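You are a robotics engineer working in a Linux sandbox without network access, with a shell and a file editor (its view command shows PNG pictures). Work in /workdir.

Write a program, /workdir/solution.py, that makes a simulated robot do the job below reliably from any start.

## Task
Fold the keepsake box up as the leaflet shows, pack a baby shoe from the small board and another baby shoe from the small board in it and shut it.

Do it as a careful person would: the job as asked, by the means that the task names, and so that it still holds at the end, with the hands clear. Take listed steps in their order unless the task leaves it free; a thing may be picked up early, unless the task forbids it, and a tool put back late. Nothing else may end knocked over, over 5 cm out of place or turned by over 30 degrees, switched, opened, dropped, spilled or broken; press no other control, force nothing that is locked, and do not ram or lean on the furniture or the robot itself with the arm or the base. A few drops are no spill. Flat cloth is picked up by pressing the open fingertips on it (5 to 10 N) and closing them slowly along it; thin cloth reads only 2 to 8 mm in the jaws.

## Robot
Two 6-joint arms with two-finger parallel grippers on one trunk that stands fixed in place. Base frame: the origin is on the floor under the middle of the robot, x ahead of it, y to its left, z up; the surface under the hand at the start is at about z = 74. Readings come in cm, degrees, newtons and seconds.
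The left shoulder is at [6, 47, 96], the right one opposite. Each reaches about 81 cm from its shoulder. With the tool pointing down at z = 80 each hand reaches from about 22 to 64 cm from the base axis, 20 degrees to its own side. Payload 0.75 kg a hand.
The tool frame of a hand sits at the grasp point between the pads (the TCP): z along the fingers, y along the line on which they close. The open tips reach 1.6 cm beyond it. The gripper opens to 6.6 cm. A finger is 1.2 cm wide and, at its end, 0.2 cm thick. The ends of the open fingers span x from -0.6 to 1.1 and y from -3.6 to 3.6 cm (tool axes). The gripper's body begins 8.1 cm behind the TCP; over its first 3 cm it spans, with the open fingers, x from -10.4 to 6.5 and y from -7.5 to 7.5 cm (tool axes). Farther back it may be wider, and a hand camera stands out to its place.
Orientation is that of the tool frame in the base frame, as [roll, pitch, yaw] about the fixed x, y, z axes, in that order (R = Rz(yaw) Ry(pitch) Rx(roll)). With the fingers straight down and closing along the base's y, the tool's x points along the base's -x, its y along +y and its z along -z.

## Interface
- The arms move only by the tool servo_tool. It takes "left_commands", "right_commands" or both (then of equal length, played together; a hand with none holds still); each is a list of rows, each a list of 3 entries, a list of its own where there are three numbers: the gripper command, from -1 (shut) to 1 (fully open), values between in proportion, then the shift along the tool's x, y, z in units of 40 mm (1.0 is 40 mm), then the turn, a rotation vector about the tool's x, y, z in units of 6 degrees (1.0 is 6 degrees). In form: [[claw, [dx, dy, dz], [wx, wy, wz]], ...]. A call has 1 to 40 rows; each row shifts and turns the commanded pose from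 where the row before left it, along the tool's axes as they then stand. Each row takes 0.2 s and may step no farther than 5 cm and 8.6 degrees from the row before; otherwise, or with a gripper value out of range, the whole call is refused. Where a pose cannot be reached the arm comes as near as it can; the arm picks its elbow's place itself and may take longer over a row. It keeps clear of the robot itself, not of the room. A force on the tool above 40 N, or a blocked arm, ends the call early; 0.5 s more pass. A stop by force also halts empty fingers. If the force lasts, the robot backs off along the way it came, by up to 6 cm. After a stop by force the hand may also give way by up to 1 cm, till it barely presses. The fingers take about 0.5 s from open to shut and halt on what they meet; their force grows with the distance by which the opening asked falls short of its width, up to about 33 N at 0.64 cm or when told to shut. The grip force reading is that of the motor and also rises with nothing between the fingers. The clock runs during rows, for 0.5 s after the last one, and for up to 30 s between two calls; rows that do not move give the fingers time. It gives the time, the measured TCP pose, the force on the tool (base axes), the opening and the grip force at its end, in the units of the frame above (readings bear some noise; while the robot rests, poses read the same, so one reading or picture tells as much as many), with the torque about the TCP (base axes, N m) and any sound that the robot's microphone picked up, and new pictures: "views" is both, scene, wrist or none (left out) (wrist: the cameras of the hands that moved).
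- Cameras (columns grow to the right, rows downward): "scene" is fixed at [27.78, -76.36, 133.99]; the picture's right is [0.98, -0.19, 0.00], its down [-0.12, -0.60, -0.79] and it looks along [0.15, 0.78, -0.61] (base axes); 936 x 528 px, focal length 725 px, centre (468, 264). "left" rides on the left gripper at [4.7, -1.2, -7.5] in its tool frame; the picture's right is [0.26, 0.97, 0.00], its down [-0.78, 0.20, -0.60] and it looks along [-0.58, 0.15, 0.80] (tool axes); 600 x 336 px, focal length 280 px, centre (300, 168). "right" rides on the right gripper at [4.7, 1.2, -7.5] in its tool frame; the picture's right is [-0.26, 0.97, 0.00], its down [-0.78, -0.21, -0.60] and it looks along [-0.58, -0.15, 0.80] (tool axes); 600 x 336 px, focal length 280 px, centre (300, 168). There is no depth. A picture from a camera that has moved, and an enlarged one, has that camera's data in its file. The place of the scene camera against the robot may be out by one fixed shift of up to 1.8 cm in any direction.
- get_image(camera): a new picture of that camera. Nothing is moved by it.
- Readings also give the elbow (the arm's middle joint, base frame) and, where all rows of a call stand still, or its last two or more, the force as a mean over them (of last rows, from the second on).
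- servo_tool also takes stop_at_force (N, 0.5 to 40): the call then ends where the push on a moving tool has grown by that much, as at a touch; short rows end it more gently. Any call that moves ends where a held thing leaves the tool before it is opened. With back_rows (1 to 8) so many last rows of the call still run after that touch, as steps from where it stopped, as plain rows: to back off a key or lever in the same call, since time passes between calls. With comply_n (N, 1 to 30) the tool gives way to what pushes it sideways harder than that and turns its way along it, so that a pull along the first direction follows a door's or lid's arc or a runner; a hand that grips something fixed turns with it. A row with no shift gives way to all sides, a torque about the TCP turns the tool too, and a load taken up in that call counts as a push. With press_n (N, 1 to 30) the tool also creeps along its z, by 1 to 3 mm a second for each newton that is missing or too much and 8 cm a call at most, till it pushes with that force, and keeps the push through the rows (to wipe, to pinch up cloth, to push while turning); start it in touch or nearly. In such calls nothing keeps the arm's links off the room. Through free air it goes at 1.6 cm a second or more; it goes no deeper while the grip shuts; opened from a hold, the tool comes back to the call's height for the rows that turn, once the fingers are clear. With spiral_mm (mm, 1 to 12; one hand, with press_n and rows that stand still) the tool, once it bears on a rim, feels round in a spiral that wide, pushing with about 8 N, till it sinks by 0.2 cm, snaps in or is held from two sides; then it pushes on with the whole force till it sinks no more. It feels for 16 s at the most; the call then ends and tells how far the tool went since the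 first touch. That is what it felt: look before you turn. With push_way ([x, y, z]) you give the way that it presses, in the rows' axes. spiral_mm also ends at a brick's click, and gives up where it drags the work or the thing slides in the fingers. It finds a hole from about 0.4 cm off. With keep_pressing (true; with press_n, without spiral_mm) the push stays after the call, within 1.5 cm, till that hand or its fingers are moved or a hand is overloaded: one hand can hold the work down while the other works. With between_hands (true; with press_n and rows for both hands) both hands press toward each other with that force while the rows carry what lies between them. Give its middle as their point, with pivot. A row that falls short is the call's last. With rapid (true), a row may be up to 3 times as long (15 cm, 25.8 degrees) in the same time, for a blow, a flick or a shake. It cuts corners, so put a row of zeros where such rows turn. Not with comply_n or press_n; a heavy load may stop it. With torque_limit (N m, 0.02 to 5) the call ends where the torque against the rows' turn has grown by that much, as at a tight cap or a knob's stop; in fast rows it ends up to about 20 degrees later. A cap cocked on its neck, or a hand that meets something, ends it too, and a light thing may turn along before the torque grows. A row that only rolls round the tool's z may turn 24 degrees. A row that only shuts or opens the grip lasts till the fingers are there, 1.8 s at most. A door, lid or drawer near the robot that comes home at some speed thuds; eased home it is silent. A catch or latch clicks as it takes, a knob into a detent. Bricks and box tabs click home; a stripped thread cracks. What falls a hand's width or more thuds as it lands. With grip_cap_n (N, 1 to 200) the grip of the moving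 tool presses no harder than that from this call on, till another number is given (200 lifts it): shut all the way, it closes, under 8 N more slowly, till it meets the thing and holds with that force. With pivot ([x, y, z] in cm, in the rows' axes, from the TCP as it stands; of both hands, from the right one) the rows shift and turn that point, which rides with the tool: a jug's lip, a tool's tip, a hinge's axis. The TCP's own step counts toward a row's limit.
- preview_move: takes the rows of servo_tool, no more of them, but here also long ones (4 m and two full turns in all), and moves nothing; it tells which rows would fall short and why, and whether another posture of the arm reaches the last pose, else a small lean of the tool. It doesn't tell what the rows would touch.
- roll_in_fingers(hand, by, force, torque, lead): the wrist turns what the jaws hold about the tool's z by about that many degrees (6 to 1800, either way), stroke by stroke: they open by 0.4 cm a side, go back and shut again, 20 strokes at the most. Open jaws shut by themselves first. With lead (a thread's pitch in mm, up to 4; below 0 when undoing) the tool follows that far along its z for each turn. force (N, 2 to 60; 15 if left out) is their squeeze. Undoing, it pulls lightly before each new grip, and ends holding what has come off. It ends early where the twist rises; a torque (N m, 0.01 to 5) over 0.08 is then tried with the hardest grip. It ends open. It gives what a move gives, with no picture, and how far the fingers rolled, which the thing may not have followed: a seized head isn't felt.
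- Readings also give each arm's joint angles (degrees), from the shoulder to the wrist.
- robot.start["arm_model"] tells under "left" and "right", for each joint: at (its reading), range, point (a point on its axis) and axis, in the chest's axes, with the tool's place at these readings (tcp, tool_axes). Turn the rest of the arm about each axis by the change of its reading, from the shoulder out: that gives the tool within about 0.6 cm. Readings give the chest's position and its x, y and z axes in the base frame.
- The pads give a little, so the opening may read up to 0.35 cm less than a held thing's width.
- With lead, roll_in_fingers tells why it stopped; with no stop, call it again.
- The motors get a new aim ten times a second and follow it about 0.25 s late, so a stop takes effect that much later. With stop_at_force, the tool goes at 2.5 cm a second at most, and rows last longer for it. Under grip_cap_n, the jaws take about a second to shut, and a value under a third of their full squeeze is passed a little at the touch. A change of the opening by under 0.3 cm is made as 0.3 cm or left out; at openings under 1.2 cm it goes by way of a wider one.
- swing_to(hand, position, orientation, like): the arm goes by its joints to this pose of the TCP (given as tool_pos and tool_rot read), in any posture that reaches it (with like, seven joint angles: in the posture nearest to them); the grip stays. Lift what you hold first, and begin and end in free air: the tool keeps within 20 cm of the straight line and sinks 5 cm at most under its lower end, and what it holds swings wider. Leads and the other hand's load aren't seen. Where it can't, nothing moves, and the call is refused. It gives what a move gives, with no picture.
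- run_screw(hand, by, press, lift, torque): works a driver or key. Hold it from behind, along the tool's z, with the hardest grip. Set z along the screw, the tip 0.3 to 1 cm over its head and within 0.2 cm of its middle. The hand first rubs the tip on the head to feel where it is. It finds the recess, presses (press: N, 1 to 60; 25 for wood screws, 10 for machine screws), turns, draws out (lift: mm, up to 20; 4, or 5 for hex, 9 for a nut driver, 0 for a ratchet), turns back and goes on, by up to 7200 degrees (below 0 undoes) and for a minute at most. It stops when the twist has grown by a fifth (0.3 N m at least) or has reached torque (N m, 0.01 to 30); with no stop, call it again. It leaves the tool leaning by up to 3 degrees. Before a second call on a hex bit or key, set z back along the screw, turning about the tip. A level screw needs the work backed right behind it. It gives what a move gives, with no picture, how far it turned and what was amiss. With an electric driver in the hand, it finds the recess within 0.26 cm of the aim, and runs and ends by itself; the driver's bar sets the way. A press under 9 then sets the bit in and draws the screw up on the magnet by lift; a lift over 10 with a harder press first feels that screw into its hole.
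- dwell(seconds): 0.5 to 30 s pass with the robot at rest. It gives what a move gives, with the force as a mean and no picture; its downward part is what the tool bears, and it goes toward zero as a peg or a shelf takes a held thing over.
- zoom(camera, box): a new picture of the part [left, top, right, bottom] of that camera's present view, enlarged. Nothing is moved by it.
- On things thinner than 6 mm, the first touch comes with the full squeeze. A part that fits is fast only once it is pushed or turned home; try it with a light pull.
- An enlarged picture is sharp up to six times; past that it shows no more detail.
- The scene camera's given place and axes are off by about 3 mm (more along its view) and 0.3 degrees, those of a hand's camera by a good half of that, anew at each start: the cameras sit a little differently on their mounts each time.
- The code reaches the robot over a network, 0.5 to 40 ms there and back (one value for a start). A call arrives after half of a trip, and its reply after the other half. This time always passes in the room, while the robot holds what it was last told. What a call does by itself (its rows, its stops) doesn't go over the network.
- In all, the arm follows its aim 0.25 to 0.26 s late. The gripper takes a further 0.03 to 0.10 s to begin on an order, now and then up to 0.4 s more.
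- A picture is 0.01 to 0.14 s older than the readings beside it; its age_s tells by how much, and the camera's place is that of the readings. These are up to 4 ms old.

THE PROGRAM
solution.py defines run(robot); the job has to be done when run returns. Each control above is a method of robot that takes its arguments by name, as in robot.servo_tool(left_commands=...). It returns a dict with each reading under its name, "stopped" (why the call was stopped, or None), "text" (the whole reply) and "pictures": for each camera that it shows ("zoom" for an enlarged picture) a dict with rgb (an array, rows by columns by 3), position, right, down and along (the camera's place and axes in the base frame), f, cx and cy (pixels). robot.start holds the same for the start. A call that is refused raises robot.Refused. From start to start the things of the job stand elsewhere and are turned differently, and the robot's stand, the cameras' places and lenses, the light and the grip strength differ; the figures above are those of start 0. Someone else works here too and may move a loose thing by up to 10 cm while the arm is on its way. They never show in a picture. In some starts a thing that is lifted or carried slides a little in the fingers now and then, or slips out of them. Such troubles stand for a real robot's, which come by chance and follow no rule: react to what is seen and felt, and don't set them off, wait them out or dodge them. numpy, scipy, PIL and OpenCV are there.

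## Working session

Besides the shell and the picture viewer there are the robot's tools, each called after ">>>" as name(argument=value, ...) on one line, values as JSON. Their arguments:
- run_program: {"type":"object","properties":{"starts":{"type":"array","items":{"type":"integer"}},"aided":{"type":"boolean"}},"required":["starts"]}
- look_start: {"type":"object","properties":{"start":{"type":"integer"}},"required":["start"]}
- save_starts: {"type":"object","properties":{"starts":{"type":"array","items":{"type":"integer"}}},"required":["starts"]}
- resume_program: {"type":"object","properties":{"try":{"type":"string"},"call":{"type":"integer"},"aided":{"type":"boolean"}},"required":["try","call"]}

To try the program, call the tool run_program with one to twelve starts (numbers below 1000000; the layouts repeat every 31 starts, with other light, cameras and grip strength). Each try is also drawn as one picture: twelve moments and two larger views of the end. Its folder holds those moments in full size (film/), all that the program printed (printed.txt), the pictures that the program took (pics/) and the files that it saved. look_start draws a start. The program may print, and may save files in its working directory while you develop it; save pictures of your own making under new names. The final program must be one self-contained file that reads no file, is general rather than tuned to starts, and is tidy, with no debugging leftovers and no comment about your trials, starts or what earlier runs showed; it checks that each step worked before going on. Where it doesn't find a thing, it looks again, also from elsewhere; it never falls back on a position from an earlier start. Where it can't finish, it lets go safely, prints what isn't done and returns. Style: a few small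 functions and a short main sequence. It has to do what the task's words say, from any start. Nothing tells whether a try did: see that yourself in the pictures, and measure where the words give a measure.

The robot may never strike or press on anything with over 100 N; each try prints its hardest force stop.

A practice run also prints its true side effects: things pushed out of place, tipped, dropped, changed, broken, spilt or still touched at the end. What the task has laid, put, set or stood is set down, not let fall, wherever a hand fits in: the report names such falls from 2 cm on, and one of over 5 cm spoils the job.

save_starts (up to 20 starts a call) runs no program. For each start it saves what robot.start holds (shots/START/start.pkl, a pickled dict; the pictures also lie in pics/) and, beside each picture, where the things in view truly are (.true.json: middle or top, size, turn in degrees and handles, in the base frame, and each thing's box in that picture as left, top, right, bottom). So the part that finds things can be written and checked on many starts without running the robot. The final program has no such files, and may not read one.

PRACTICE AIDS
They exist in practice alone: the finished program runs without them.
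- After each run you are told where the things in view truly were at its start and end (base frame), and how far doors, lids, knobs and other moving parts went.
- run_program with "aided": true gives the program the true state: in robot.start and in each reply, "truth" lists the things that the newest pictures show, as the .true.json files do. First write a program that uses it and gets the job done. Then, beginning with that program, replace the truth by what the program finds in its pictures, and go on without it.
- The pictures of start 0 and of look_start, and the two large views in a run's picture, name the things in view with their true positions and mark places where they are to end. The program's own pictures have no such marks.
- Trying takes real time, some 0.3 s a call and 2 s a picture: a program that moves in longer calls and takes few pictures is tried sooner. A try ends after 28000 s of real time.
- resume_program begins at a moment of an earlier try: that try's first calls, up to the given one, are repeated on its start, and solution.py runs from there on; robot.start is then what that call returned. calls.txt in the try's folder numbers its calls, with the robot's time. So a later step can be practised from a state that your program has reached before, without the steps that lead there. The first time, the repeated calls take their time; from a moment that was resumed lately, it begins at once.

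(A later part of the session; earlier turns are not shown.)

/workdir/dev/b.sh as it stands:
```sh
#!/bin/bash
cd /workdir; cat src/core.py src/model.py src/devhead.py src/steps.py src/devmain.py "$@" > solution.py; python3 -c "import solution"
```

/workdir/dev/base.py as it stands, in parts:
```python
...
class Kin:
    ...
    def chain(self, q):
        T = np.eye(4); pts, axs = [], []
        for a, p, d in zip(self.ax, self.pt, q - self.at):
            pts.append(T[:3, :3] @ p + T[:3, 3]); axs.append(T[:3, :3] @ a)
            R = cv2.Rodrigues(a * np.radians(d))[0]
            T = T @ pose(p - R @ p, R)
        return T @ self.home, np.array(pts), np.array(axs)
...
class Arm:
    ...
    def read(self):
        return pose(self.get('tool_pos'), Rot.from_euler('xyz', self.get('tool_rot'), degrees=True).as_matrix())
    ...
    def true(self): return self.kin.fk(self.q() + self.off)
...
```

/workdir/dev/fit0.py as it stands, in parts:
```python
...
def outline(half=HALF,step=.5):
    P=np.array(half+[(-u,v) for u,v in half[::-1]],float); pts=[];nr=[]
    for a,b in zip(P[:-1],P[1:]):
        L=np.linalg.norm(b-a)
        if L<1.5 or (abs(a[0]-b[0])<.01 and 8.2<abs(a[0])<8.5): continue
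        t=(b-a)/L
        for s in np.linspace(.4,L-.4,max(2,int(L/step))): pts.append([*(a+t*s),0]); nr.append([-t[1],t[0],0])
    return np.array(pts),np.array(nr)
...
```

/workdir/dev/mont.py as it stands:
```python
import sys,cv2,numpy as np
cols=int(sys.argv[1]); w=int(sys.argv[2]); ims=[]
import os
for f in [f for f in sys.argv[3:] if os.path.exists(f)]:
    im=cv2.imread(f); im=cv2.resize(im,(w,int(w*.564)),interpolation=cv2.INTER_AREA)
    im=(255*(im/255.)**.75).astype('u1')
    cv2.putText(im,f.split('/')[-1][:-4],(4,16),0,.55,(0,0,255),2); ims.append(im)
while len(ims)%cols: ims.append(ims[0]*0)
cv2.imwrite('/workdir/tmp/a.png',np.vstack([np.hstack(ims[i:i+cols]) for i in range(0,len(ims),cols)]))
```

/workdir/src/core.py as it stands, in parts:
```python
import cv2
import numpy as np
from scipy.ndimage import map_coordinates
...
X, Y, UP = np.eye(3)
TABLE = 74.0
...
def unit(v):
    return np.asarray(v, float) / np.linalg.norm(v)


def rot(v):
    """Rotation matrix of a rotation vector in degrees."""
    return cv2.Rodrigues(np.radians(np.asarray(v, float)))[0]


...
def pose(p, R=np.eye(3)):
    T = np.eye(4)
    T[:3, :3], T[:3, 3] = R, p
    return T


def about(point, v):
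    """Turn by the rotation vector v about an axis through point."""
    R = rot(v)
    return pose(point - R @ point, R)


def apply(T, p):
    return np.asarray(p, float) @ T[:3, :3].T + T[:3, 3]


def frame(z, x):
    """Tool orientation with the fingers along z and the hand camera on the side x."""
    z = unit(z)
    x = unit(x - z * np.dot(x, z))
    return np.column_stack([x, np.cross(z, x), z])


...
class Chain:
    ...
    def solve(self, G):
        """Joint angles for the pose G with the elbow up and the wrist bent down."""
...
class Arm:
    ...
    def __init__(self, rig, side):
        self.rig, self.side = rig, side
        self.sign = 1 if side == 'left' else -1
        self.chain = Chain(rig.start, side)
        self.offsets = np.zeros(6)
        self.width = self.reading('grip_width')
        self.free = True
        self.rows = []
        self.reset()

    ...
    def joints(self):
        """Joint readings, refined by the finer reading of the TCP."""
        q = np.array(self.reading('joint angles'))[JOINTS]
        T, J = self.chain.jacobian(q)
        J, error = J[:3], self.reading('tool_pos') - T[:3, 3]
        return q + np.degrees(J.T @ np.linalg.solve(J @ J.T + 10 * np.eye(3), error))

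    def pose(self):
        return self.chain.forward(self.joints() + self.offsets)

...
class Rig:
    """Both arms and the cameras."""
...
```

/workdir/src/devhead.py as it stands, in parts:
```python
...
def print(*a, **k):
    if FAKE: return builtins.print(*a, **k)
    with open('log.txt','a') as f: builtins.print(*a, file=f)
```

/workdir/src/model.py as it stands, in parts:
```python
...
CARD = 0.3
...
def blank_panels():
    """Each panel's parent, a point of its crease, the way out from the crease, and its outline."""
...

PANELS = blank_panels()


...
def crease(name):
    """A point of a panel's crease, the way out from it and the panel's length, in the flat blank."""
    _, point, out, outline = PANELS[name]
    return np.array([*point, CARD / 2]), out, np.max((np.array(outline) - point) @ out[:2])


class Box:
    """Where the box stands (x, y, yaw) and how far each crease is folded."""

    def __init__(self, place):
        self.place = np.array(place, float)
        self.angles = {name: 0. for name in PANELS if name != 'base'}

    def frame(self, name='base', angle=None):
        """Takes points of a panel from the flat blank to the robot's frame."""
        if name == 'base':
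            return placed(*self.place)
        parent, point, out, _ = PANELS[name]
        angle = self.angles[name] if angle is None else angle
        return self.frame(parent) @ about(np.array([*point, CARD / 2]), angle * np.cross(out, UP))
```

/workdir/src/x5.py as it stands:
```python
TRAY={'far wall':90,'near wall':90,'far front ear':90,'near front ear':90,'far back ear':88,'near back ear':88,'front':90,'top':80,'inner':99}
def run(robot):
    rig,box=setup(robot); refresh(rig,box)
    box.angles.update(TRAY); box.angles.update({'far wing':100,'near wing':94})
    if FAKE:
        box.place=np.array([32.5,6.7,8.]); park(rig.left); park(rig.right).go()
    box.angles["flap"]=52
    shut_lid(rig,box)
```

View /workdir/tmp/a.png

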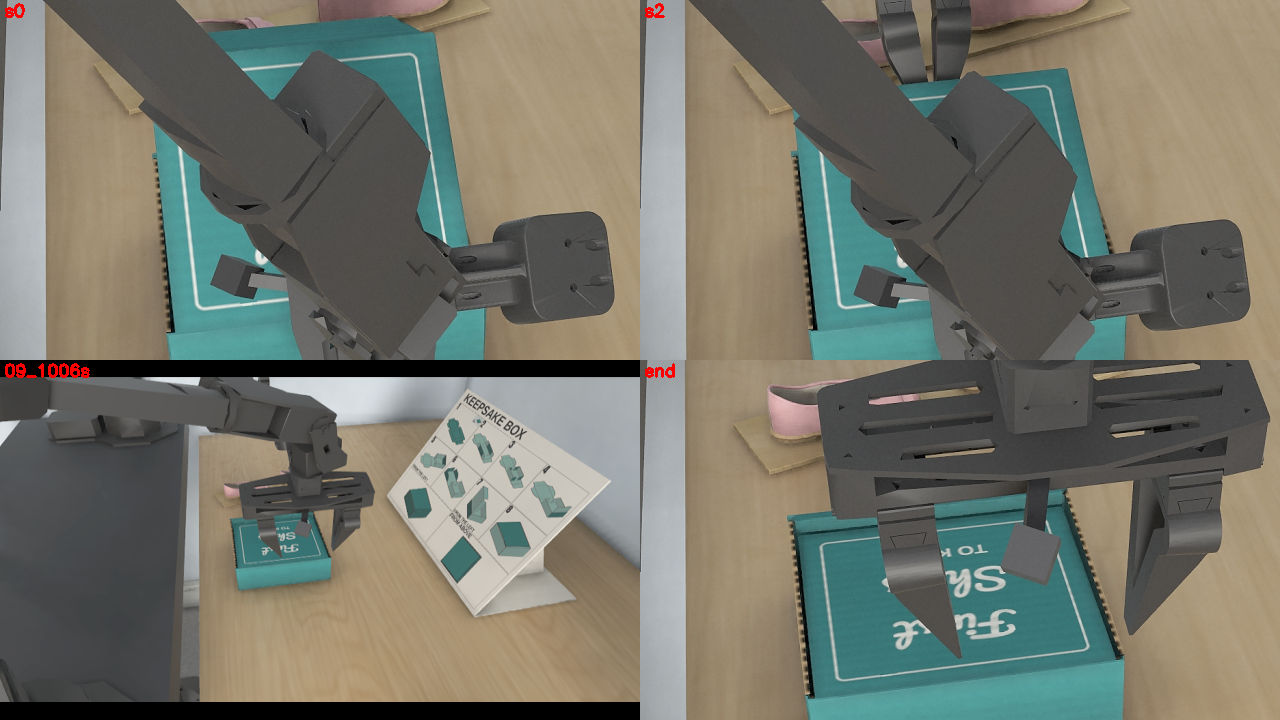

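```bash
cd /workdir; python3 - <<'EOF'
import json,glob,numpy as np
for n in range(31):
    seen={}
    for f in glob.glob(f'shots/{n}/pics/*.true.json'):
        d=json.load(open(f)); d=d if isinstance(d,list) else d.get('things',d)
        for t in d:
            if t['name'] in('baby shoe','small board','keepsake box'): seen[(t['name'],tuple(t['centre']))]=t
    s=''
    for (nm,c),t in sorted(seen.items()):
        s+=f" {nm[-4:]}({c[0]:.0f},{c[1]:.0f},{t['yaw']:.0f})"+(f"r{np.hypot(c[0]-6,c[1]-47):.0f}" if 'shoe' in nm else '')
    print(n,s,{tuple(t['size']) for (nm,c),t in seen.items() if 'shoe' in nm})
print(seen)
EOF
```

```text
0  shoe(31,24,-73)r34 shoe(44,28,-68)r43  box(41,-2,-171) oard(38,26,-71) {(4.4, 10.7, 3.6)}
1  shoe(45,27,78)r43 shoe(58,23,73)r57  box(44,-7,173) oard(51,25,75) {(4.4, 10.7, 3.6)}
2  shoe(36,24,163)r38 shoe(41,37,158)r37  box(46,-10,-147) oard(39,31,160) {(4.4, 10.7, 3.6)}
3  shoe(37,32,85)r34 shoe(51,30,80)r48  box(33,6,-179) oard(44,31,82) {(4.4, 10.7, 3.6)}
4  shoe(37,36,69)r33 shoe(50,30,64)r47  box(45,-2,179) oard(43,33,66) {(4.4, 10.7, 3.6)}
5  shoe(34,31,-113)r32 shoe(47,26,-108)r46  box(42,-11,170) oard(40,29,-111) {(4.4, 10.7, 3.6)}
6  shoe(36,31,-120)r34 shoe(49,24,-115)r48  box(38,-6,-164) oard(42,27,-118) {(4.4, 10.7, 3.6)}
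7  shoe(41,26,103)r41 shoe(54,28,98)r52  box(48,-1,-175) oard(48,27,100) {(4.4, 10.7, 3.6)}
8  shoe(31,26,-106)r33 shoe(45,23,-101)r46  box(45,-4,173) oard(38,25,-104) {(4.4, 10.7, 3.6)}
9  shoe(46,27,-82)r45 shoe(60,29,-77)r57  box(48,-1,-177) oard(53,28,-80) {(4.4, 10.7, 3.6)}
10  shoe(37,35,-108)r33 shoe(51,32,-103)r47  box(37,-4,159) oard(44,34,-106) {(4.4, 10.7, 3.6)}
11  shoe(38,25,-93)r39 shoe(52,24,-88)r52  box(48,-9,170) oard(46,25,-91) {(4.4, 10.7, 3.6)}
12  shoe(33,33,-111)r30 shoe(46,28,-106)r44  box(42,-8,-166) oard(39,30,-109) {(4.4, 10.7, 3.6)}
13  shoe(32,22,-82)r36 shoe(46,25,-77)r46  box(42,-12,144) oard(39,24,-80) {(4.4, 10.7, 3.6)}
14  shoe(33,22,-88)r37 shoe(47,23,-83)r48  box(38,-8,166) oard(40,23,-86) {(4.4, 10.7, 3.6)}
15  shoe(32,24,-84)r35 shoe(46,26,-79)r45  box(43,-6,-166) oard(39,25,-82) {(4.4, 10.7, 3.6)}
16  shoe(32,25,97)r34 shoe(46,26,92)r45  box(36,-5,-172) oard(39,25,94) {(4.4, 10.7, 3.6)}
17  shoe(36,24,-82)r38 shoe(50,27,-77)r48  box(42,-4,-158) oard(43,26,-80) {(4.4, 10.7, 3.6)}
18  shoe(39,30,74)r37 shoe(52,25,69)r51  box(40,-1,-176) oard(45,28,71) {(4.4, 10.7, 3.6)}
19  shoe(40,31,-85)r37 shoe(54,33,-80)r50  box(48,-2,-174) oard(47,32,-83) {(4.4, 10.7, 3.6)}
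20  shoe(32,32,-104)r30 shoe(46,29,-99)r43  box(41,-2,161) oard(39,31,-102) {(4.4, 10.7, 3.6)}
21  shoe(40,25,-80)r40 shoe(54,28,-75)r51  box(46,-3,-158) oard(47,27,-78) {(4.4, 10.7, 3.6)}
22  shoe(44,26,77)r43 shoe(57,22,72)r57  box(45,0,171) oard(50,24,74) {(4.4, 10.7, 3.6)}
23  shoe(36,25,121)r37 shoe(48,32,116)r45  box(41,-10,-162) oard(42,28,118) {(4.4, 10.7, 3.6)}
24  shoe(38,33,80)r35 shoe(52,30,75)r49  box(33,1,171) oard(45,31,77) {(4.4, 10.7, 3.6)}
25  shoe(36,27,-110)r36 shoe(49,23,-105)r49  box(40,-0,-167) oard(42,25,-108) {(4.4, 10.7, 3.6)}
26  shoe(35,28,-85)r35 shoe(49,29,-80)r46  box(39,3,156) oard(42,29,-83) {(4.4, 10.7, 3.6)}
27  shoe(37,27,95)r37 shoe(51,27,90)r49  box(49,-3,177) oard(44,27,92) {(4.4, 10.7, 3.6)}
28  shoe(37,25,105)r38 shoe(51,28,100)r49  box(36,-11,-168) oard(44,26,102) {(4.4, 10.7, 3.6)}
29  shoe(41,31,-82)r39 shoe(55,33,-77)r51  box(44,-2,158) oard(48,32,-80) {(4.4, 10.7, 3.6)}
30  shoe(33,28,-93)r33 shoe(47,28,-88)r45  box(34,-1,143) oard(40,28,-91) {(4.4, 10.7, 3.6)}
{('keepsake box', (34.2, -1.2, 74.1)): {'name': 'keepsake box', 'centre': [34.2, -1.2, 74.1], 'size': [16.3, 16.3, 0.3], 'yaw': 143.0, 'tilt': 0, 'foot_top_z': [74.0, 74.3]}, ('baby shoe', (32.8, 28.3, 76.2)): {'name': 'baby shoe', 'centre': [32.8, 28.3, 76.2], 'size': [4.4, 10.7, 3.6], 'yaw': -93.0, 'tilt': 0, 'foot_top_z': [74.4, 78.0], 'box': [225, 0, 276, 35]}, ('baby shoe', (46.8, 28.1, 76.2)): {'name': 'baby shoe', 'centre': [46.8, 28.1, 76.2], 'size': [4.4, 10.7, 3.6], 'yaw': -88.0, 'tilt': 0, 'foot_top_z': [74.4, 78.0], 'box': [209, 64, 249, 148]}, ('small board', (39.8, 28.3, 74.2)): {'name': 'small board', 'centre': [39.8, 28.3, 74.2], 'size': [7.0, 28.0, 0.4], 'yaw': -91.0, 'tilt': 0, 'foot_top_z': [74.0, 74.4], 'box': [198, 0, 290, 159]}}
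```

```bash
cd /workdir; ls shots/0/pics; python3 dev/mont.py 3 520 shots/{0,1,2,3,5,9,13,23,30}/pics/*left.png
```

```text
000_left.json
000_left.png
000_left.true.json
000_right.json
000_right.png
000_right.true.json
000_scene.json
000_scene.png
000_scene.true.json
```

View /workdir/tmp/a.png

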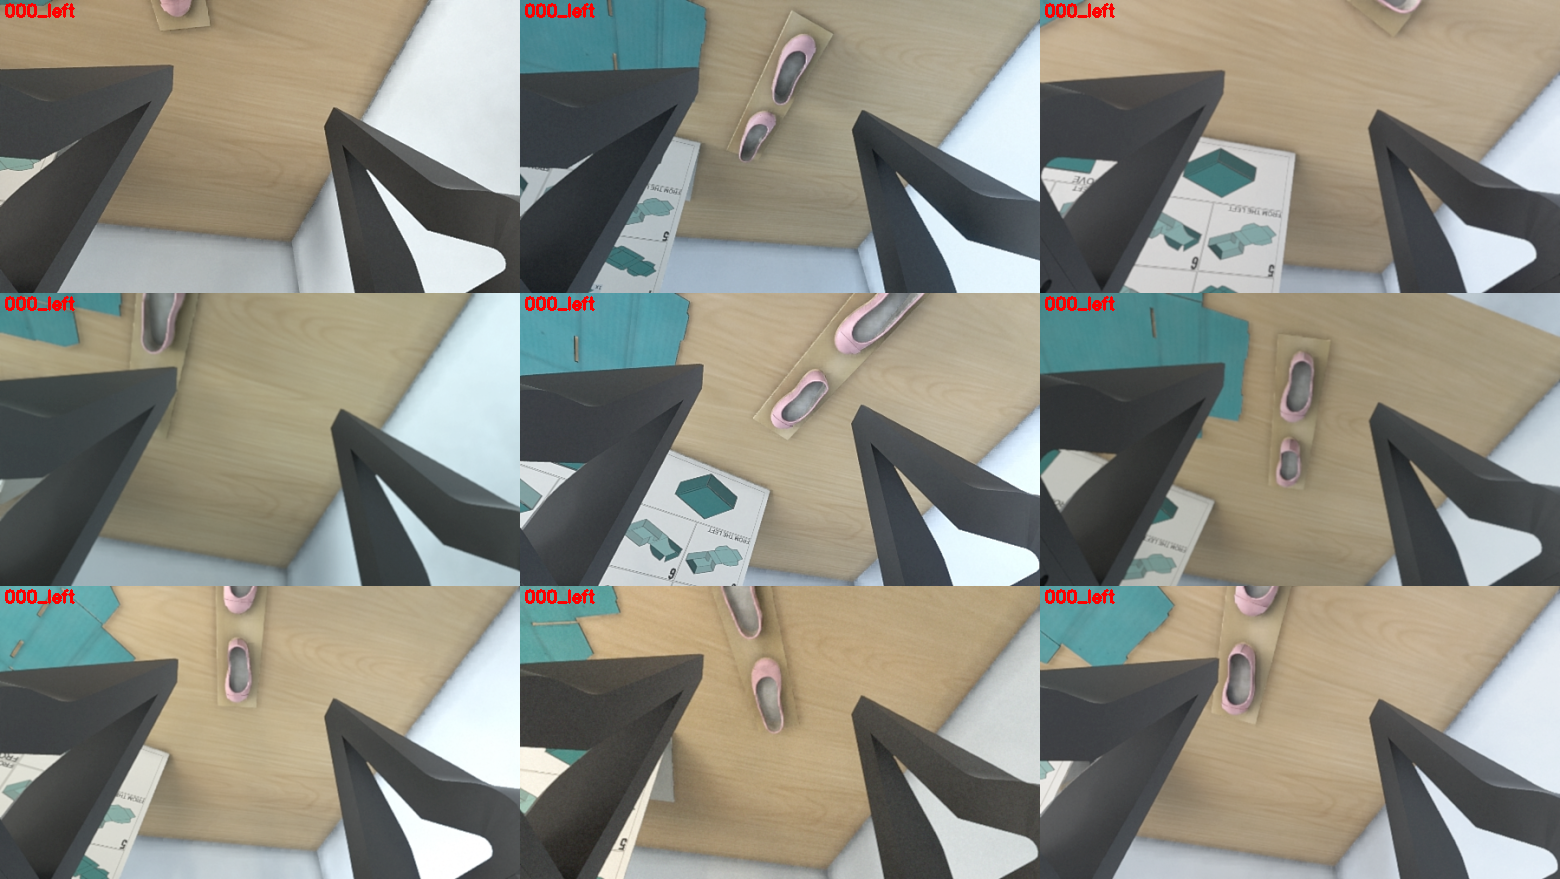

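```bash
cd /workdir; cat dev/fit0.py dev/fit1.py; cat shots/0/pics/000_left.json; ls runs/006*/ runs/006*/pics | head -40; python3 - <<'EOF'
import pickle
s=pickle.load(open('/workdir/shots/0/start.pkl','rb')); print(s.keys()); print({k:v for k,v in s['pictures']['left'].items() if k!='rgb'})
EOF
```

```text
import sys; sys.path.insert(0,'/workdir/dev')
from base import *
from scipy.ndimage import map_coordinates
HALF=[(0,19.78),(2.8,19.78),(2.9,20.05),(6.05,20.05),(6.15,19.78),(7.57,19.78),(7.9,14.3),(7.9,13.66),(8.28,13.66),(8.28,8.0),(8.48,8.0),(8.48,13.75),(12.4,13.75),(13.45,11.9),(13.45,7.9),(13.65,7.9),
(13.65,-7.9),(13.45,-7.9),(13.45,-11.9),(12.4,-13.75),(8.48,-13.75),(8.48,-8),(8.28,-8),(8.28,-13.66),(7.85,-13.66),(7.85,-14.2),(9.0,-14.4),(10.3,-15.7),(11.5,-17.3),(12.45,-19.2),(12.45,-26.3),(7.9,-28.1),(7.9,-28.95),(7.4,-28.95),(6.1,-33.5),(0,-33.5)]
def outline(half=HALF,step=.5):
    P=np.array(half+[(-u,v) for u,v in half[::-1]],float); pts=[];nr=[]
    for a,b in zip(P[:-1],P[1:]):
        L=np.linalg.norm(b-a)
        if L<1.5 or (abs(a[0]-b[0])<.01 and 8.2<abs(a[0])<8.5): continue
        t=(b-a)/L
        for s in np.linspace(.4,L-.4,max(2,int(L/step))): pts.append([*(a+t*s),0]); nr.append([-t[1],t[0],0])
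    return np.array(pts),np.array(nr)
def campose(c):
    R=Rot.from_matrix(np.column_stack([c['right'],c['down'],c['along']])).as_matrix(); return pose(c['position'],R)
def proj(C,c,P):
    Q=(P-C[:3,3])@C[:3,:3]; z=np.maximum(Q[...,2],1e-3)
    return np.stack([Q[...,0]/z*c['f']+c['cx'],Q[...,1]/z*c['f']+c['cy']],-1),Q[...,2]
def feats(c):
    im=cv2.GaussianBlur(c['rgb'].astype('f4'),(0,0),.6); s=im.sum(2)+30
    return (im[...,1]-im[...,0])/s,(im[...,0]-im[...,2])/s
def samp(im,xy): return map_coordinates(im,[xy[...,1]-.5,xy[...,0]-.5],order=1,cval=np.nan)
def match(c,F,C,P,N,rad):
    x,d=proj(C,c,P); n=proj(C,c,P+.1*N)[0]-x
    t=proj(C,c,P+.1*np.cross(N,UP))[0]-x; t/=np.linalg.norm(t,axis=1)[:,None]+1e-9
    m=np.stack([-t[:,1],t[:,0]],1); m*=np.sign((m*n).sum(1))[:,None]
    s=np.arange(-rad-4,rad+4.1,.5); X=x[:,None]+s[None,:,None]*m[:,None]
    g=samp(F[0],X); w=samp(F[1],X)
    inn=g[:,2:-14]; out=g[:,14:-2]; ok=(inn>.07)&(out<.02)&(w[:,16:]>.05)
    gr=np.where(ok,g[:,7:-9]-g[:,9:-7],0); gr=np.nan_to_num(gr)
    sc=gr*np.exp(-.5*(s[8:-8]/rad)**2); k=sc.argmax(1); i=np.arange(len(P))
    good=(gr[i,k]>.02)&(d>2)
    kk=np.clip(k[:,None]+np.arange(-3,4),0,gr.shape[1]-1); G=np.nan_to_num(g[:,7:-9]-g[:,9:-7]); ww=np.maximum(G[i[:,None],kk],0)+1e-9
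    return x+((s[8:-8][kk]*ww).sum(1)/ww.sum(1))[:,None]*m,m,good
def fitcam(c,P,N,C0,rads=(40,30,20,14,10,6,4,3,3),sig=(1.,4.)):
    F=feats(c); C=C0.copy(); 
    for rad in rads:
        y,m,good=match(c,F,C,P,N,rad)
        for it in range(3):
            def res(C): return ((proj(C,c,P[good])[0]-y[good])*m[good]).sum(1)
            r=res(C); J=np.stack([(res(mv(C,np.eye(6)[i]*.01))-r)/.01 for i in range(6)],1)
            sg=max(.5,rad/4); w=1/(1+(r/sg)**2)/sg**2/4
            pr=np.r_[C[:3,3]-C0[:3,3],logr(C[:3,:3]@C0[:3,:3].T)]; W=np.diag([1/sig[0]**2]*3+[1/sig[1]**2]*3)
            H=J.T@(J*w[:,None])+W
            C=mv(C,-np.linalg.solve(H,J.T@(w*r)+W@pr))
    return C,r,H,(y[good],m[good],P[good])
def mv(C,d): return pose(C[:3,3]+d[:3],rotv(d[3:])@C[:3,:3])
if __name__=='__main__':
    import glob
    for f in sorted(glob.glob('runs/006*/d.pkl')):
        D=pickle.load(open(f,'rb')); B=pose([*D['box']['centre'][:2],74.3],rotv([0,0,D['box']['yaw']+180]))
        P,N=outline(); P=P@B[:3,:3].T+B[:3,3]; N=N@B[:3,:3].T; ims=[]; acc=0;cnt=0
        for p in D['pics']:
            c=p['c']; C0=campose(c); C,r,H,mt=fitcam(c,P,N,C0)
            Tt=C@np.linalg.inv(C0)@p['T']; sd=np.sqrt(np.diag(np.linalg.inv(H)))
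            p['C']=C;p['H']=H;p['mt']=mt;p['ok']=np.median(abs(r))<.5 and len(r)>40
            print(p['side'][0],np.round(p['q']).astype(int),len(r),round(np.median(abs(r)),2),'dcam',C[:3,3]-C0[:3,3],'dtcp',Tt[:3,3]-p['T'][:3,3],'rot',logr(C[:3,:3]@C0[:3,:3].T),'tool',logr(p['T'][:3,:3].T@Tt[:3,:3]),'sd',sd[:3].max().round(2))
            if p['ok'] and sd[:3].max()<.15:
                V,U=np.meshgrid(np.arange(22,-36,-1/30),np.arange(15,-15,-1/30)); Q=np.stack([U,V,0*U],-1)@B[:3,:3].T+B[:3,3]
                x,d=proj(C,c,Q); x=(x-.5).astype('f4'); w=cv2.remap(c['rgb'],x[...,0],x[...,1],cv2.INTER_CUBIC).astype('f4')
                m=((w.max(2)-w.min(2))>35)&(d>1); wt=m/np.maximum(d,5)**4; acc=acc+w*wt[...,None]; cnt=cnt+wt
        pickle.dump(D,open(f[:-5]+'e.pkl','wb'))
    o=(acc/(cnt[...,None]+1e-12)).clip(0,255).astype('u1')[...,::-1].copy()
    for u,v in HALF:
        for s in (1,-1): cv2.circle(o,(int((22-v)*30),int((15-s*u)*30)),2,(0,0,255),-1)
    cv2.imwrite('tmp/a.png',o)
import sys; sys.path.insert(0,'/workdir/dev')
from fit0 import *
from scipy.optimize import least_squares
import glob
def grav(K,q):
    T,pts,axs=K.chain(q); g=np.array([0,0,-9.81])
    m=[(1,.8,(pts[1]+pts[2])/2),(2,.35,(pts[2]+pts[3])/2),(3,.4,(pts[3]+pts[4])/2),(4,.12,(pts[4]+pts[5])/2),(5,.7,T[:3,3]-10*T[:3,2]-T[:3,0])]
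    return np.array([sum(mm*np.dot(axs[j],np.cross((p-pts[j])/100,g)) for k,mm,p in m if k>=j) for j in range(6)])
for f in sorted(glob.glob('runs/006*/e.pkl')):
  D=pickle.load(open(f,'rb'))
  for side in ('left','right'):
    K=Kin(D['start'],side); ps=[p for p in D['pics'] if p['side']==side and p['ok']]
    for p in ps:
        p['qm']=K.ik(p['T'],p['q'])[0]; p['g']=grav(K,p['qm']); p['M']=np.linalg.inv(p['T'])@campose(p['c']); p['Ls']=np.linalg.cholesky(p['H']-np.diag([1]*3+[1/16]*3)+1e-4*np.eye(6)).T
    c0=np.array(D['box']['centre'])
    for name,use in (('off',[0]),('off+mount',[0,1]),('off+mount+grav',[0,1,2]),('off+mount+base',[0,1,3]),('all',[0,1,2,3]),('off+mount+sign',[0,1,4])):
        def errs(x):
            out=[]
            for p in ps:
                C=K.fk(p['qm']+x[:6]+x[12:18]*p['g']+x[24:30]*np.tanh(p['g']*30))@p['M']@pose(x[6:9],rotv(x[9:12]))
                C=pose(x[18:21],np.eye(3))@pose(c0,rotv(x[21:24]))@pose(-c0,np.eye(3))@C
                out.append(np.r_[C[:3,3]-p['C'][:3,3],logr(C[:3,:3]@p['C'][:3,:3].T)])
            return np.array(out)
        sg=np.r_[[5]*6,[.3,.3,.3,.4,.4,.4],[3]*6,[.5,.5,.5,1,1,1],[2]*6].astype(float)
        for k in range(5):
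            if k not in use: sg[k*6:k*6+6]=1e-3
        if 3 not in use: sg[18:20]=.04; sg[23]=.3
        def res(x):
            return np.r_[np.concatenate([p['Ls']@e for p,e in zip(ps,errs(x))]),x/sg]
        s=least_squares(res,np.zeros(30),loss='soft_l1',x_scale=sg); e=errs(s.x)
        print(f[5:16],side,name,round(s.cost),'med err',np.median(abs(e),0),'|',*[s.x[k*6:k*6+6] for k in use])
{"position": [41.41, 36.88, 111.16], "right": [-0.2545, 0.967, 0.0102], "down": [0.7875, 0.2011, 0.5826], "along": [0.5614, 0.1564, -0.8127], "f": 279.8, "cx": 300.0, "cy": 168.0, "age_s": 0.026}runs/006_start0/:
calls.txt
d.pkl
e.pkl
film
film.png
pics
printed.txt
solution.py

runs/006_start0/pics:
000_left.json
000_left.png
000_right.json
000_right.png
000_scene.json
000_scene.png
005_right.json
005_right.png
011_right.json
011_right.png
017_right.json
017_right.png
023_right.json
023_right.png
029_right.json
029_right.png
035_right.json
035_right.png
041_right.json
041_right.png
047_right.json
047_right.png
053_right.json
053_right.png
059_right.json
059_right.png
065_right.json
065_right.png
071_right.json
dict_keys(['stopped', 'text', 't', 'left_tool_pos', 'left_tool_rot', 'left_ft_force', 'left_wrist_torque', 'left_grip_width', 'left_grasp_force', 'left_joint angles', 'left_elbow', 'right_tool_pos', 'right_tool_rot', 'right_ft_force', 'right_wrist_torque', 'right_grip_width', 'right_grasp_force', 'right_joint angles', 'right_elbow', 'chest position', 'chest axes', 'pictures', 'arm_model'])
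{'position': array([ 41.41,  36.88, 111.16]), 'right': array([-0.2545,  0.967 ,  0.0102]), 'down': array([0.7875, 0.2011, 0.5826]), 'along': array([ 0.5614,  0.1564, -0.8127]), 'f': 279.8, 'cx': 300.0, 'cy': 168.0, 'age_s': 0.026}
```

```bash
cd /workdir; python3 dev/mont.py 4 400 shots/{1,2,3,4,6,7,10,12,13,16,19,21,24,26,28,30}/pics/*scene.png
```

```text
(no output)
```

View /workdir/tmp/a.png

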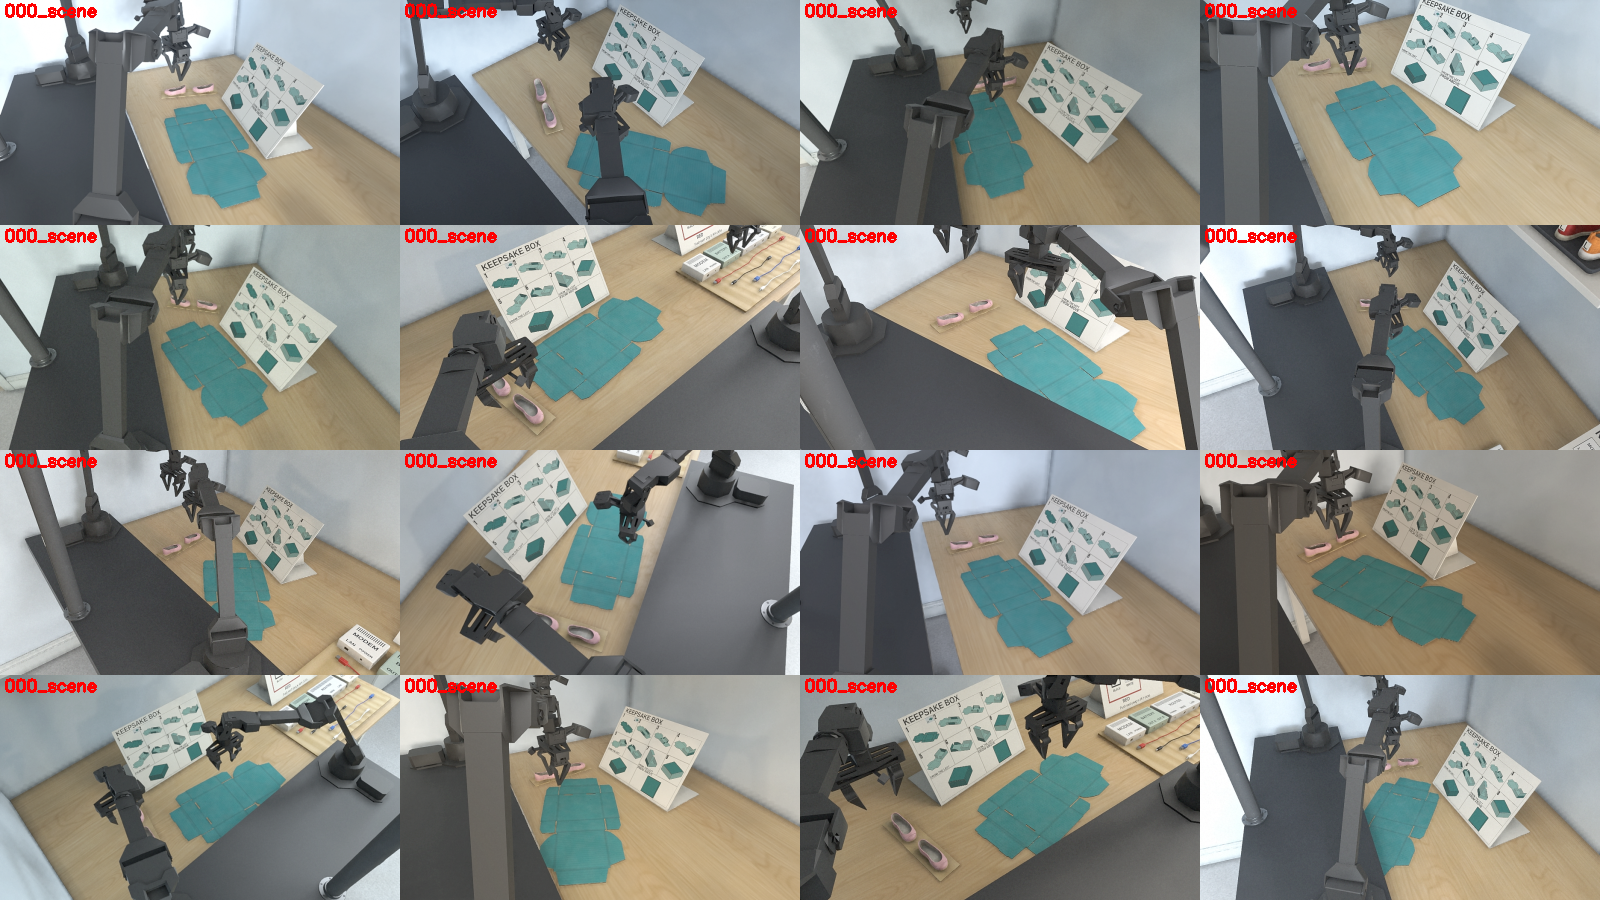

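```bash
cd /workdir; cat > tmp/c1.py <<'EOF'
import pickle,numpy as np,cv2
import sys
H=np.zeros((3,300,300))
for n in range(31):
    s=pickle.load(open(f'/workdir/shots/{n}/start.pkl','rb'))
    for k,c in enumerate(('scene','left','right')):
        im=cv2.GaussianBlur(s['pictures'][c]['rgb'].astype('f4'),(0,0),.8); t=im.sum(2)+30
        g=(im[...,1]-im[...,0])/t; w=(im[...,1]-im[...,2])/t
        H[k]+=np.histogram2d(g.ravel(),w.ravel(),300,[[-.25,.35],[-.3,.3]])[0]
o=np.hstack([cv2.applyColorMap((np.log1p(h)/np.log1p(H.max())*255).astype('u1'),cv2.COLORMAP_JET) for h in H]); o=cv2.resize(o,None,fx=1.6,fy=1.6)
for g in np.arange(-.2,.35,.05): y=int((g+.25)/.6*480); cv2.putText(o,f'{g:.2f}',(0,y+4),0,.4,(255,255,255)); cv2.line(o,(40,y),(1440,y),(90,90,90))
for k in range(3):
  for w in np.arange(-.2,.25,.05): x=int((w+.3)/.6*480)+480*k; cv2.putText(o,f'{w:.2f}',(x-15,475),0,.35,(255,255,255)); cv2.line(o,(x,0),(x,460),(90,90,90))
cv2.imwrite('tmp/a.png',o)
EOF
python3 tmp/c1.py
```

```text
(no output)
```

View /workdir/tmp/a.png

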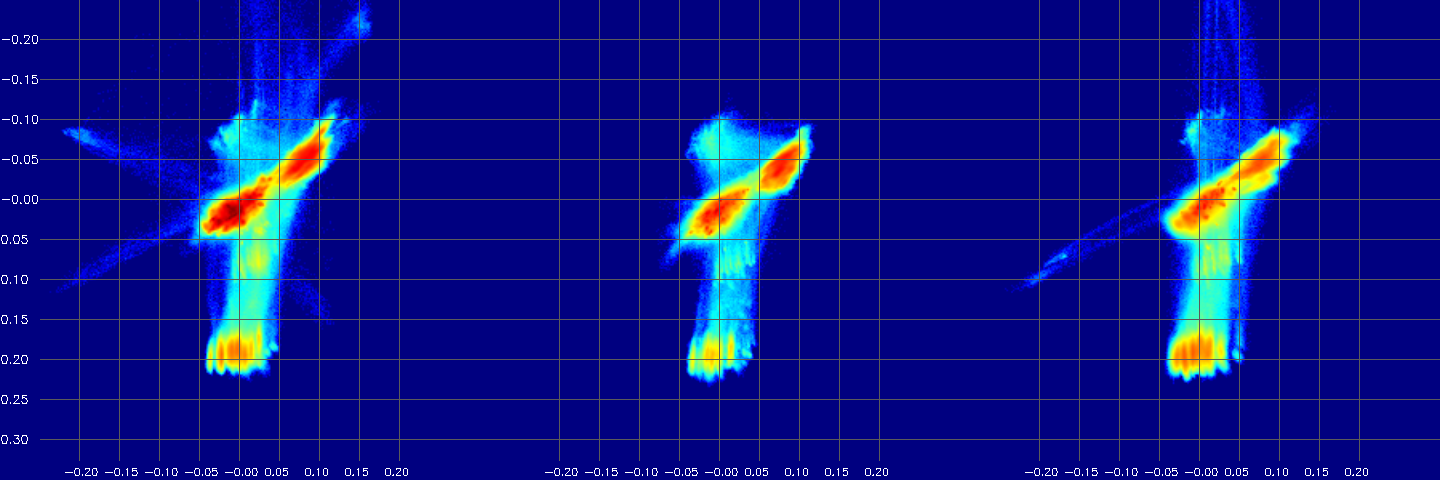

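```bash
cd /workdir; cat > src/vision.py <<'EOF'
# ---------------------------------------------------------------- seeing

class View:
    """One picture, sorted by colour, with the pose of its camera."""

    def __init__(self, picture, arm=None):
        self.focal, self.centre = picture['f'], np.array([picture['cx'], picture['cy']]) - .5
        axes = np.column_stack([picture['right'], picture['down'], picture['along']])
        self.camera = self.told = pose(picture['position'], Rotation.from_matrix(axes).as_matrix())
        if arm:
            self.arm, self.joints = arm, arm.joints()
            self.camera = self.corrected(arm.offsets, arm.mount)
        red, green, blue = cv2.split(cv2.GaussianBlur(picture['rgb'].astype(np.float32), (0, 0), .7))
        total = red + green + blue + 30
        self.green, yellow = (green - red) / total, (green - blue) / total
        self.card = self.green > .09
        self.wood = (yellow - self.green > .065) & (yellow > .04)
        self.pink = (self.green + .6 * yellow < -.035) & (self.green > -.16) & (yellow < .045) & (total > 150)
        self.votes = cv2.resize(self.card - self.wood.astype(np.float32), None, fx=.5, fy=.5, interpolation=cv2.INTER_AREA)

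    def corrected(self, offsets, mount):
        """The pose of a hand camera, given the errors of the arm's joints and of the camera's mount."""
        forward = self.arm.chain.forward
        return forward(self.joints + offsets) @ np.linalg.inv(forward(self.joints)) @ self.told @ nudge(mount)

    def pixels(self, points, camera=None):
        camera = self.camera if camera is None else camera
        local = (points - camera[:3, 3]) @ camera[:3, :3]
        return self.focal * local[..., :2] / np.maximum(local[..., 2:], 1) + self.centre

    def on_level(self, pixels, z):
        """Where the rays through some pixels meet the height z."""
        rays = np.insert((pixels - self.centre) / self.focal, 2, 1, axis=-1) @ self.camera[:3, :3].T
        return self.camera[:3, 3] + rays * (z - self.camera[2, 3]) / np.minimum(rays[..., 2:], -.05)

    def facing(self, F):
        """Lifts points of the flat blank to the face of a panel that is turned to the camera."""
        return CARD * UP * (F[:3, 2] @ (self.camera[:3, 3] - F[:3, 3]) > 0)

    def silhouette(self, frames):
        """The box as it would cover the picture, at half size."""
        mask = np.zeros(self.votes.shape, np.uint8)
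        for name, F in frames.items():
            corners = self.pixels(apply(F, OUTLINES[name] + self.facing(F)))
            cv2.fillPoly(mask, [np.round(4 * corners - 2).astype(np.int32)], 1, shift=3)
        return mask

    def edges(self, frames, reach):
        """Points on the outline of the box that find an edge between card and table within `reach` pixels.

        Gives each one's panel, its place in the blank, the pixel of the edge and the edge's normal.
        """
        mask, steps = self.silhouette(frames), np.arange(-reach - 4, reach + 4.1, .5)
        for name, F in frames.items():
            points, outward = RIMS[name]
            points = points + self.facing(F)
            at = self.pixels(apply(F, points))
            run = self.pixels(apply(F, points + .1 * np.cross(UP, outward))) - at
            normal = run[:, ::-1] * [1, -1] / (np.linalg.norm(run, axis=1, keepdims=True) + 1e-9)
            normal *= np.sign(np.sum(normal * (self.pixels(apply(F, points + .1 * outward)) - at), 1, keepdims=True))
            lines = at[:, None] + steps[:, None] * normal[:, None]
            green, wood = sample(self.green, lines), sample(self.wood, lines)
            fall = np.where((green[:, 2:-14] > .09) & (wood[:, 16:] > .5), green[:, 7:-9] - green[:, 9:-7], 0)
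            best = np.argmax(fall * np.exp(-.5 * (steps[8:-8] / reach) ** 2), 1)
            rows, near = np.arange(len(at)), best[:, None] + np.arange(5, 12)
            weights = np.maximum(green[rows[:, None], near - 1] - green[rows[:, None], near + 1], 1e-6)
            found = at + normal * (np.sum(weights * steps[near], 1) / weights.sum(1))[:, None]
            covered = sample(mask, (at[:, None] + np.array([[3], [6]]) * normal[:, None]) / 2 - .25).sum(1)
            good = (fall[rows, best] > .015) & (covered < .3)
            yield name, points[good], found[good], normal[good]

    def misses(self, edges, frames, camera):
        """Distances in pixels between the edges that were found and the outline of the box."""
        points = np.vstack([apply(frames[name], points) for name, points, _, _ in edges])
        found, normal = (np.vstack([edge[i] for edge in edges]) for i in (2, 3))
        return np.sum((self.pixels(points, camera) - found) * normal, 1)


def sample(image, pixels):
    return map_coordinates(image, [pixels[..., 1], pixels[..., 0]], float, order=1)


def nudge(v):
    return pose(v[:3], rot(v[3:]))


def climb(score, start, steps, rounds):
    """Pattern search for the highest score, with steps that are halved from round to round."""
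    best, top = np.array(start, float), score(start)
    for scale in .5 ** np.arange(rounds):
        moves, improved = np.vstack([np.diag(steps), -np.diag(steps)]) * scale, True
        while improved:
            improved = False
            for move in moves:
                value = score(best + move)
                if value > top:
                    best, top, improved = best + move, value, True
    return best, top


def cover(box, views):
    """How much card, less how much table, the box covers in the pictures."""
    frames = box.frames()
    return sum(view.votes[view.silhouette(frames) > 0].sum() for view in views)


def search(box, views, starts):
    """Move the box to where it best covers the card in the pictures."""
    def score(place):
        box.place = place
        return cover(box, views)
    box.place, top = max((climb(score, start, [3, 3, 8], 5) for start in starts), key=lambda found: found[1])
    return top


def fit(box, views, names=(), slack=(.15, .25), sure=(3, 3, 6), reaches=(10, 6, 4, 3)):
    """Fit the box's place and the named creases to the edges in the pictures, each camera with some slack.

    Gives the edges that were used in each picture, and the cameras as they were fitted.
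    """
    start = np.r_[box.place, [box.angles[name] for name in names], np.zeros(6 * len(views))]
    spread = np.r_[sure, [12] * len(names), np.tile(np.repeat(slack, 3), len(views))]
    x, cameras = np.zeros(len(start)), [view.camera for view in views]

    def arrange(x):
        values = start + x * spread
        box.place = values[:3]
        box.angles.update(zip(names, values[3:]))
        for view, camera, error in zip(views, cameras, values[3 + len(names):].reshape(-1, 6)):
            view.camera = camera @ nudge(error)
        return box.frames()

    def misses(x):
        frames = arrange(x)
        return np.concatenate([view.misses(found, frames, view.camera) for view, found in zip(views, edges)])

    for reach in reaches:
        frames = arrange(x)
        edges = [list(view.edges(frames, reach)) for view in views]
        x = descend(misses, x, max(.6, reach / 4), 3)
    arrange(x)
    return edges


def descend(misses, x, noise, count):
    """Robust Gauss-Newton steps on the misses, for unknowns that are scaled to a spread of one."""
    for _ in range(count):
        r = misses(x)
        J = np.column_stack([misses(x + step) - r for step in 1e-3 * np.eye(len(x))]) / 1e-3
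        weighted = J.T / (4 * (noise ** 2 + r ** 2))
        x = x - np.linalg.solve(weighted @ J + np.eye(len(x)), weighted @ r + x)
    return x


def calibrate(box, views):
    """Find the errors of both arms' joints and camera mounts from pictures of the flat blank.

    Gives the share of the edges that agree with the result, in the picture where it is smallest.
    """
    arms, edges = list(dict.fromkeys(view.arm for view in views)), []
    for view in views:
        seen = Box(box.place)
        search(seen, [view], [box.place])
        edges += fit(seen, [view], slack=(1.5, 4), sure=(.01, .01, .01), reaches=(24, 16, 10, 6, 4, 3))
    start = box.place.copy()

    def each(x):
        box.place = start + 4 * x[:3]
        for arm, errors in zip(arms, x[3:].reshape(-1, 12)):
            arm.offsets, arm.mount = 2.5 * errors[:6], .17 * errors[6:]
        frames = box.frames()
        return [view.misses(found, frames, view.corrected(view.arm.offsets, view.arm.mount)) for view, found in zip(views, edges)]

    x = np.zeros(3 + 12 * len(arms))
    for noise in (20, 5, 2, 1):
        x = descend(lambda x: np.concatenate(each(x)), x, noise, 2)
    return each(x)


EOF
python3 - <<'EOF'
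s=open('/workdir/src/model.py').read()
s=s.replace('''PANELS = blank_panels()
''','''def rim(outline):
    """Points along the longer sides of an outline, and the way out at each."""
    points, outward = [], []
    for a, b in zip(outline, np.roll(outline, -1, 0)):
        length, out = np.linalg.norm(b - a), unit(np.cross(b - a, UP))
        for s in np.linspace(.4, length - .4, int(length / .6) * (length > 1.5)):
            points.append(a + (b - a) * s / length)
            outward.append(out * np.sign(out @ (a - outline.mean(0))))
    return np.array(points), np.array(outward)


PANELS = blank_panels()
OUTLINES = {name: np.insert(np.array(panel[3], float), 2, 0, axis=1) for name, panel in PANELS.items()}
RIMS = {name: rim(outline) for name, outline in OUTLINES.items()}
''')
s=s.rstrip()+'''

    def frames(self):
        frames = {'base': self.frame()}
        for name, angle in self.angles.items():
            frames[name] = frames[PANELS[name][0]] @ hinge(name, angle)
        return frames


'''
s=s.replace('''class Box:''','''@lru_cache(500)
def hinge(name, angle):
    point, out, _ = crease(name)
    return about(point, angle * np.cross(out, UP))


class Box:''').replace('''        parent, point, out, _ = PANELS[name]
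        angle = self.angles[name] if angle is None else angle
        return self.frame(parent) @ about(np.array([*point, CARD / 2]), angle * np.cross(out, UP))
''','''        return self.frame(PANELS[name][0]) @ hinge(name, self.angles[name] if angle is None else angle)
''')
open('/workdir/src/model.py','w').write(s)
s=open('/workdir/src/core.py').read()
s=s.replace("import cv2\n","from functools import lru_cache\n\nimport cv2\n",1).replace("from scipy.optimize import least_squares\n","")
s=s.replace("        self.offsets = np.zeros(6)\n","        self.offsets, self.mount = np.zeros((2, 6))\n")
open('/workdir/src/core.py','w').write(s)
EOF
sed -i 's#src/model.py src/devhead.py#src/model.py src/vision.py src/devhead.py#' dev/b.sh; dev/b.sh src/x5.py
cat > tmp/v1.py <<'EOF'
import sys,time,json,glob; sys.path.insert(0,'/workdir')
from solution import *
from builtins import print
class R: pass
for n in range(31):
    st=pickle.load(open(f'/workdir/shots/{n}/start.pkl','rb')); r=R(); r.start=st; rig=Rig(r)
    tr=[t for f in glob.glob(f'/workdir/shots/{n}/pics/*.true.json') for t in json.load(open(f)) if t['name']=='keepsake box'] if 0 else None
    for f in glob.glob(f'/workdir/shots/{n}/pics/*.true.json'):
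        d=json.load(open(f)); d=d if isinstance(d,list) else d.get('things',d)
        for t in d:
            if t['name']=='keepsake box': tr=np.r_[t['centre'][:2],(t['yaw']+360)%360-180]
    t0=time.time(); v=View(st['pictures']['scene']); box=Box([40,0,0])
    P=v.on_level(np.argwhere(v.card)[:,::-1],TABLE); c=np.median(P,0)
    top=search(box,[v],[[*(c[:2]+6*rot(y*UP)[:2,1]),y] for y in range(-60,61,30)])
    print(n,tr,box.place-tr,round(top),round(time.time()-t0,1))
EOF
python3 tmp/v1.py
```

```text
0 [41.  -1.6  9. ] [-0.7 -0.7  0. ] 13253 0.2
1 [43.9 -6.7 -7. ] [0.3 0.  0. ] 8545 0.2
2 [45.6 -9.7 33. ] [ 0.8 -0.4  0. ] 9464 0.2
3 [32.7  6.4  1. ] [-0.2  1.2  0.5] 6785 0.2
4 [44.6 -1.7 -1. ] [ 0.4 -1.4  0. ] 13402 0.2
5 [ 42.5 -10.8 -10. ] [-0.4  0.2 -0.5] 8439 0.2
6 [37.5 -5.5 16. ] [ 0.9  1.6 -0.5] 8218 0.2
7 [47.9 -0.9  5. ] [1.2 0.4 0. ] 10562 0.2
8 [44.6 -3.7 -7. ] [ 0.  -0.9  0.5] 9598 0.2
9 [48.5 -1.2  3. ] [ 1.2 -0.2  0.5] 1651 0.2
10 [ 37.2  -3.9 -21. ] [-0.6 -1.7  0. ] 11026 0.3
11 [ 48.2  -8.9 -10. ] [ 0.4 -0.1  0.5] 9044 0.2
12 [42.2 -7.6 14. ] [ 0.6 -0.4  0. ] 7124 0.2
13 [ 42.4 -11.6 -36. ] [ 0.3  0.3 -0.5] 3942 0.2
14 [ 38.4  -8.5 -14. ] [-0.8 -0.5 -0.5] 7276 0.2
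15 [42.7 -6.3 14. ] [-0.5 -0.9  0. ] 9468 0.2
16 [36.5 -4.9  8. ] [-1.5  0.7  0. ] 7752 0.2
17 [42.4 -3.6 22. ] [ 0.5  0.9 -0.5] 9007 0.2
18 [40.1 -0.9  4. ] [-0.1  1.   0.5] 12957 0.2
19 [48.5 -1.7  6. ] [ 0.8 -0.3  0. ] 8504 0.2
20 [ 41.3  -2.  -19. ] [ 0.6 -0.6  1. ] 9674 0.2
21 [46.2 -3.4 22. ] [-0.1  1.7  0. ] 10974 0.2
22 [44.9  0.4 -9. ] [ 1.7 -0.1  0. ] 7648 0.2
23 [ 41.4 -10.1  18. ] [-0.9  0.3  0. ] 10426 0.2
24 [32.7  0.9 -9. ] [-1.1  0.4  0.5] 6937 0.2
25 [39.9 -0.4 13. ] [-0.3 -1.8  0. ] 1642 0.2
26 [ 39.1   2.7 -24. ] [-0.8  0.9  0. ] 9456 0.3
27 [48.9 -2.9 -3. ] [-1.4  0.1  0.5] 6383 0.2
28 [ 36.3 -10.8  12. ] [-1.  0.  0.] 10895 0.2
29 [ 44.2  -2.  -22. ] [1.  0.5 0. ] 3453 0.2
30 [ 34.2  -1.2 -37. ] [ 1.1 -0.7 -0.5] 5995 0.2
```

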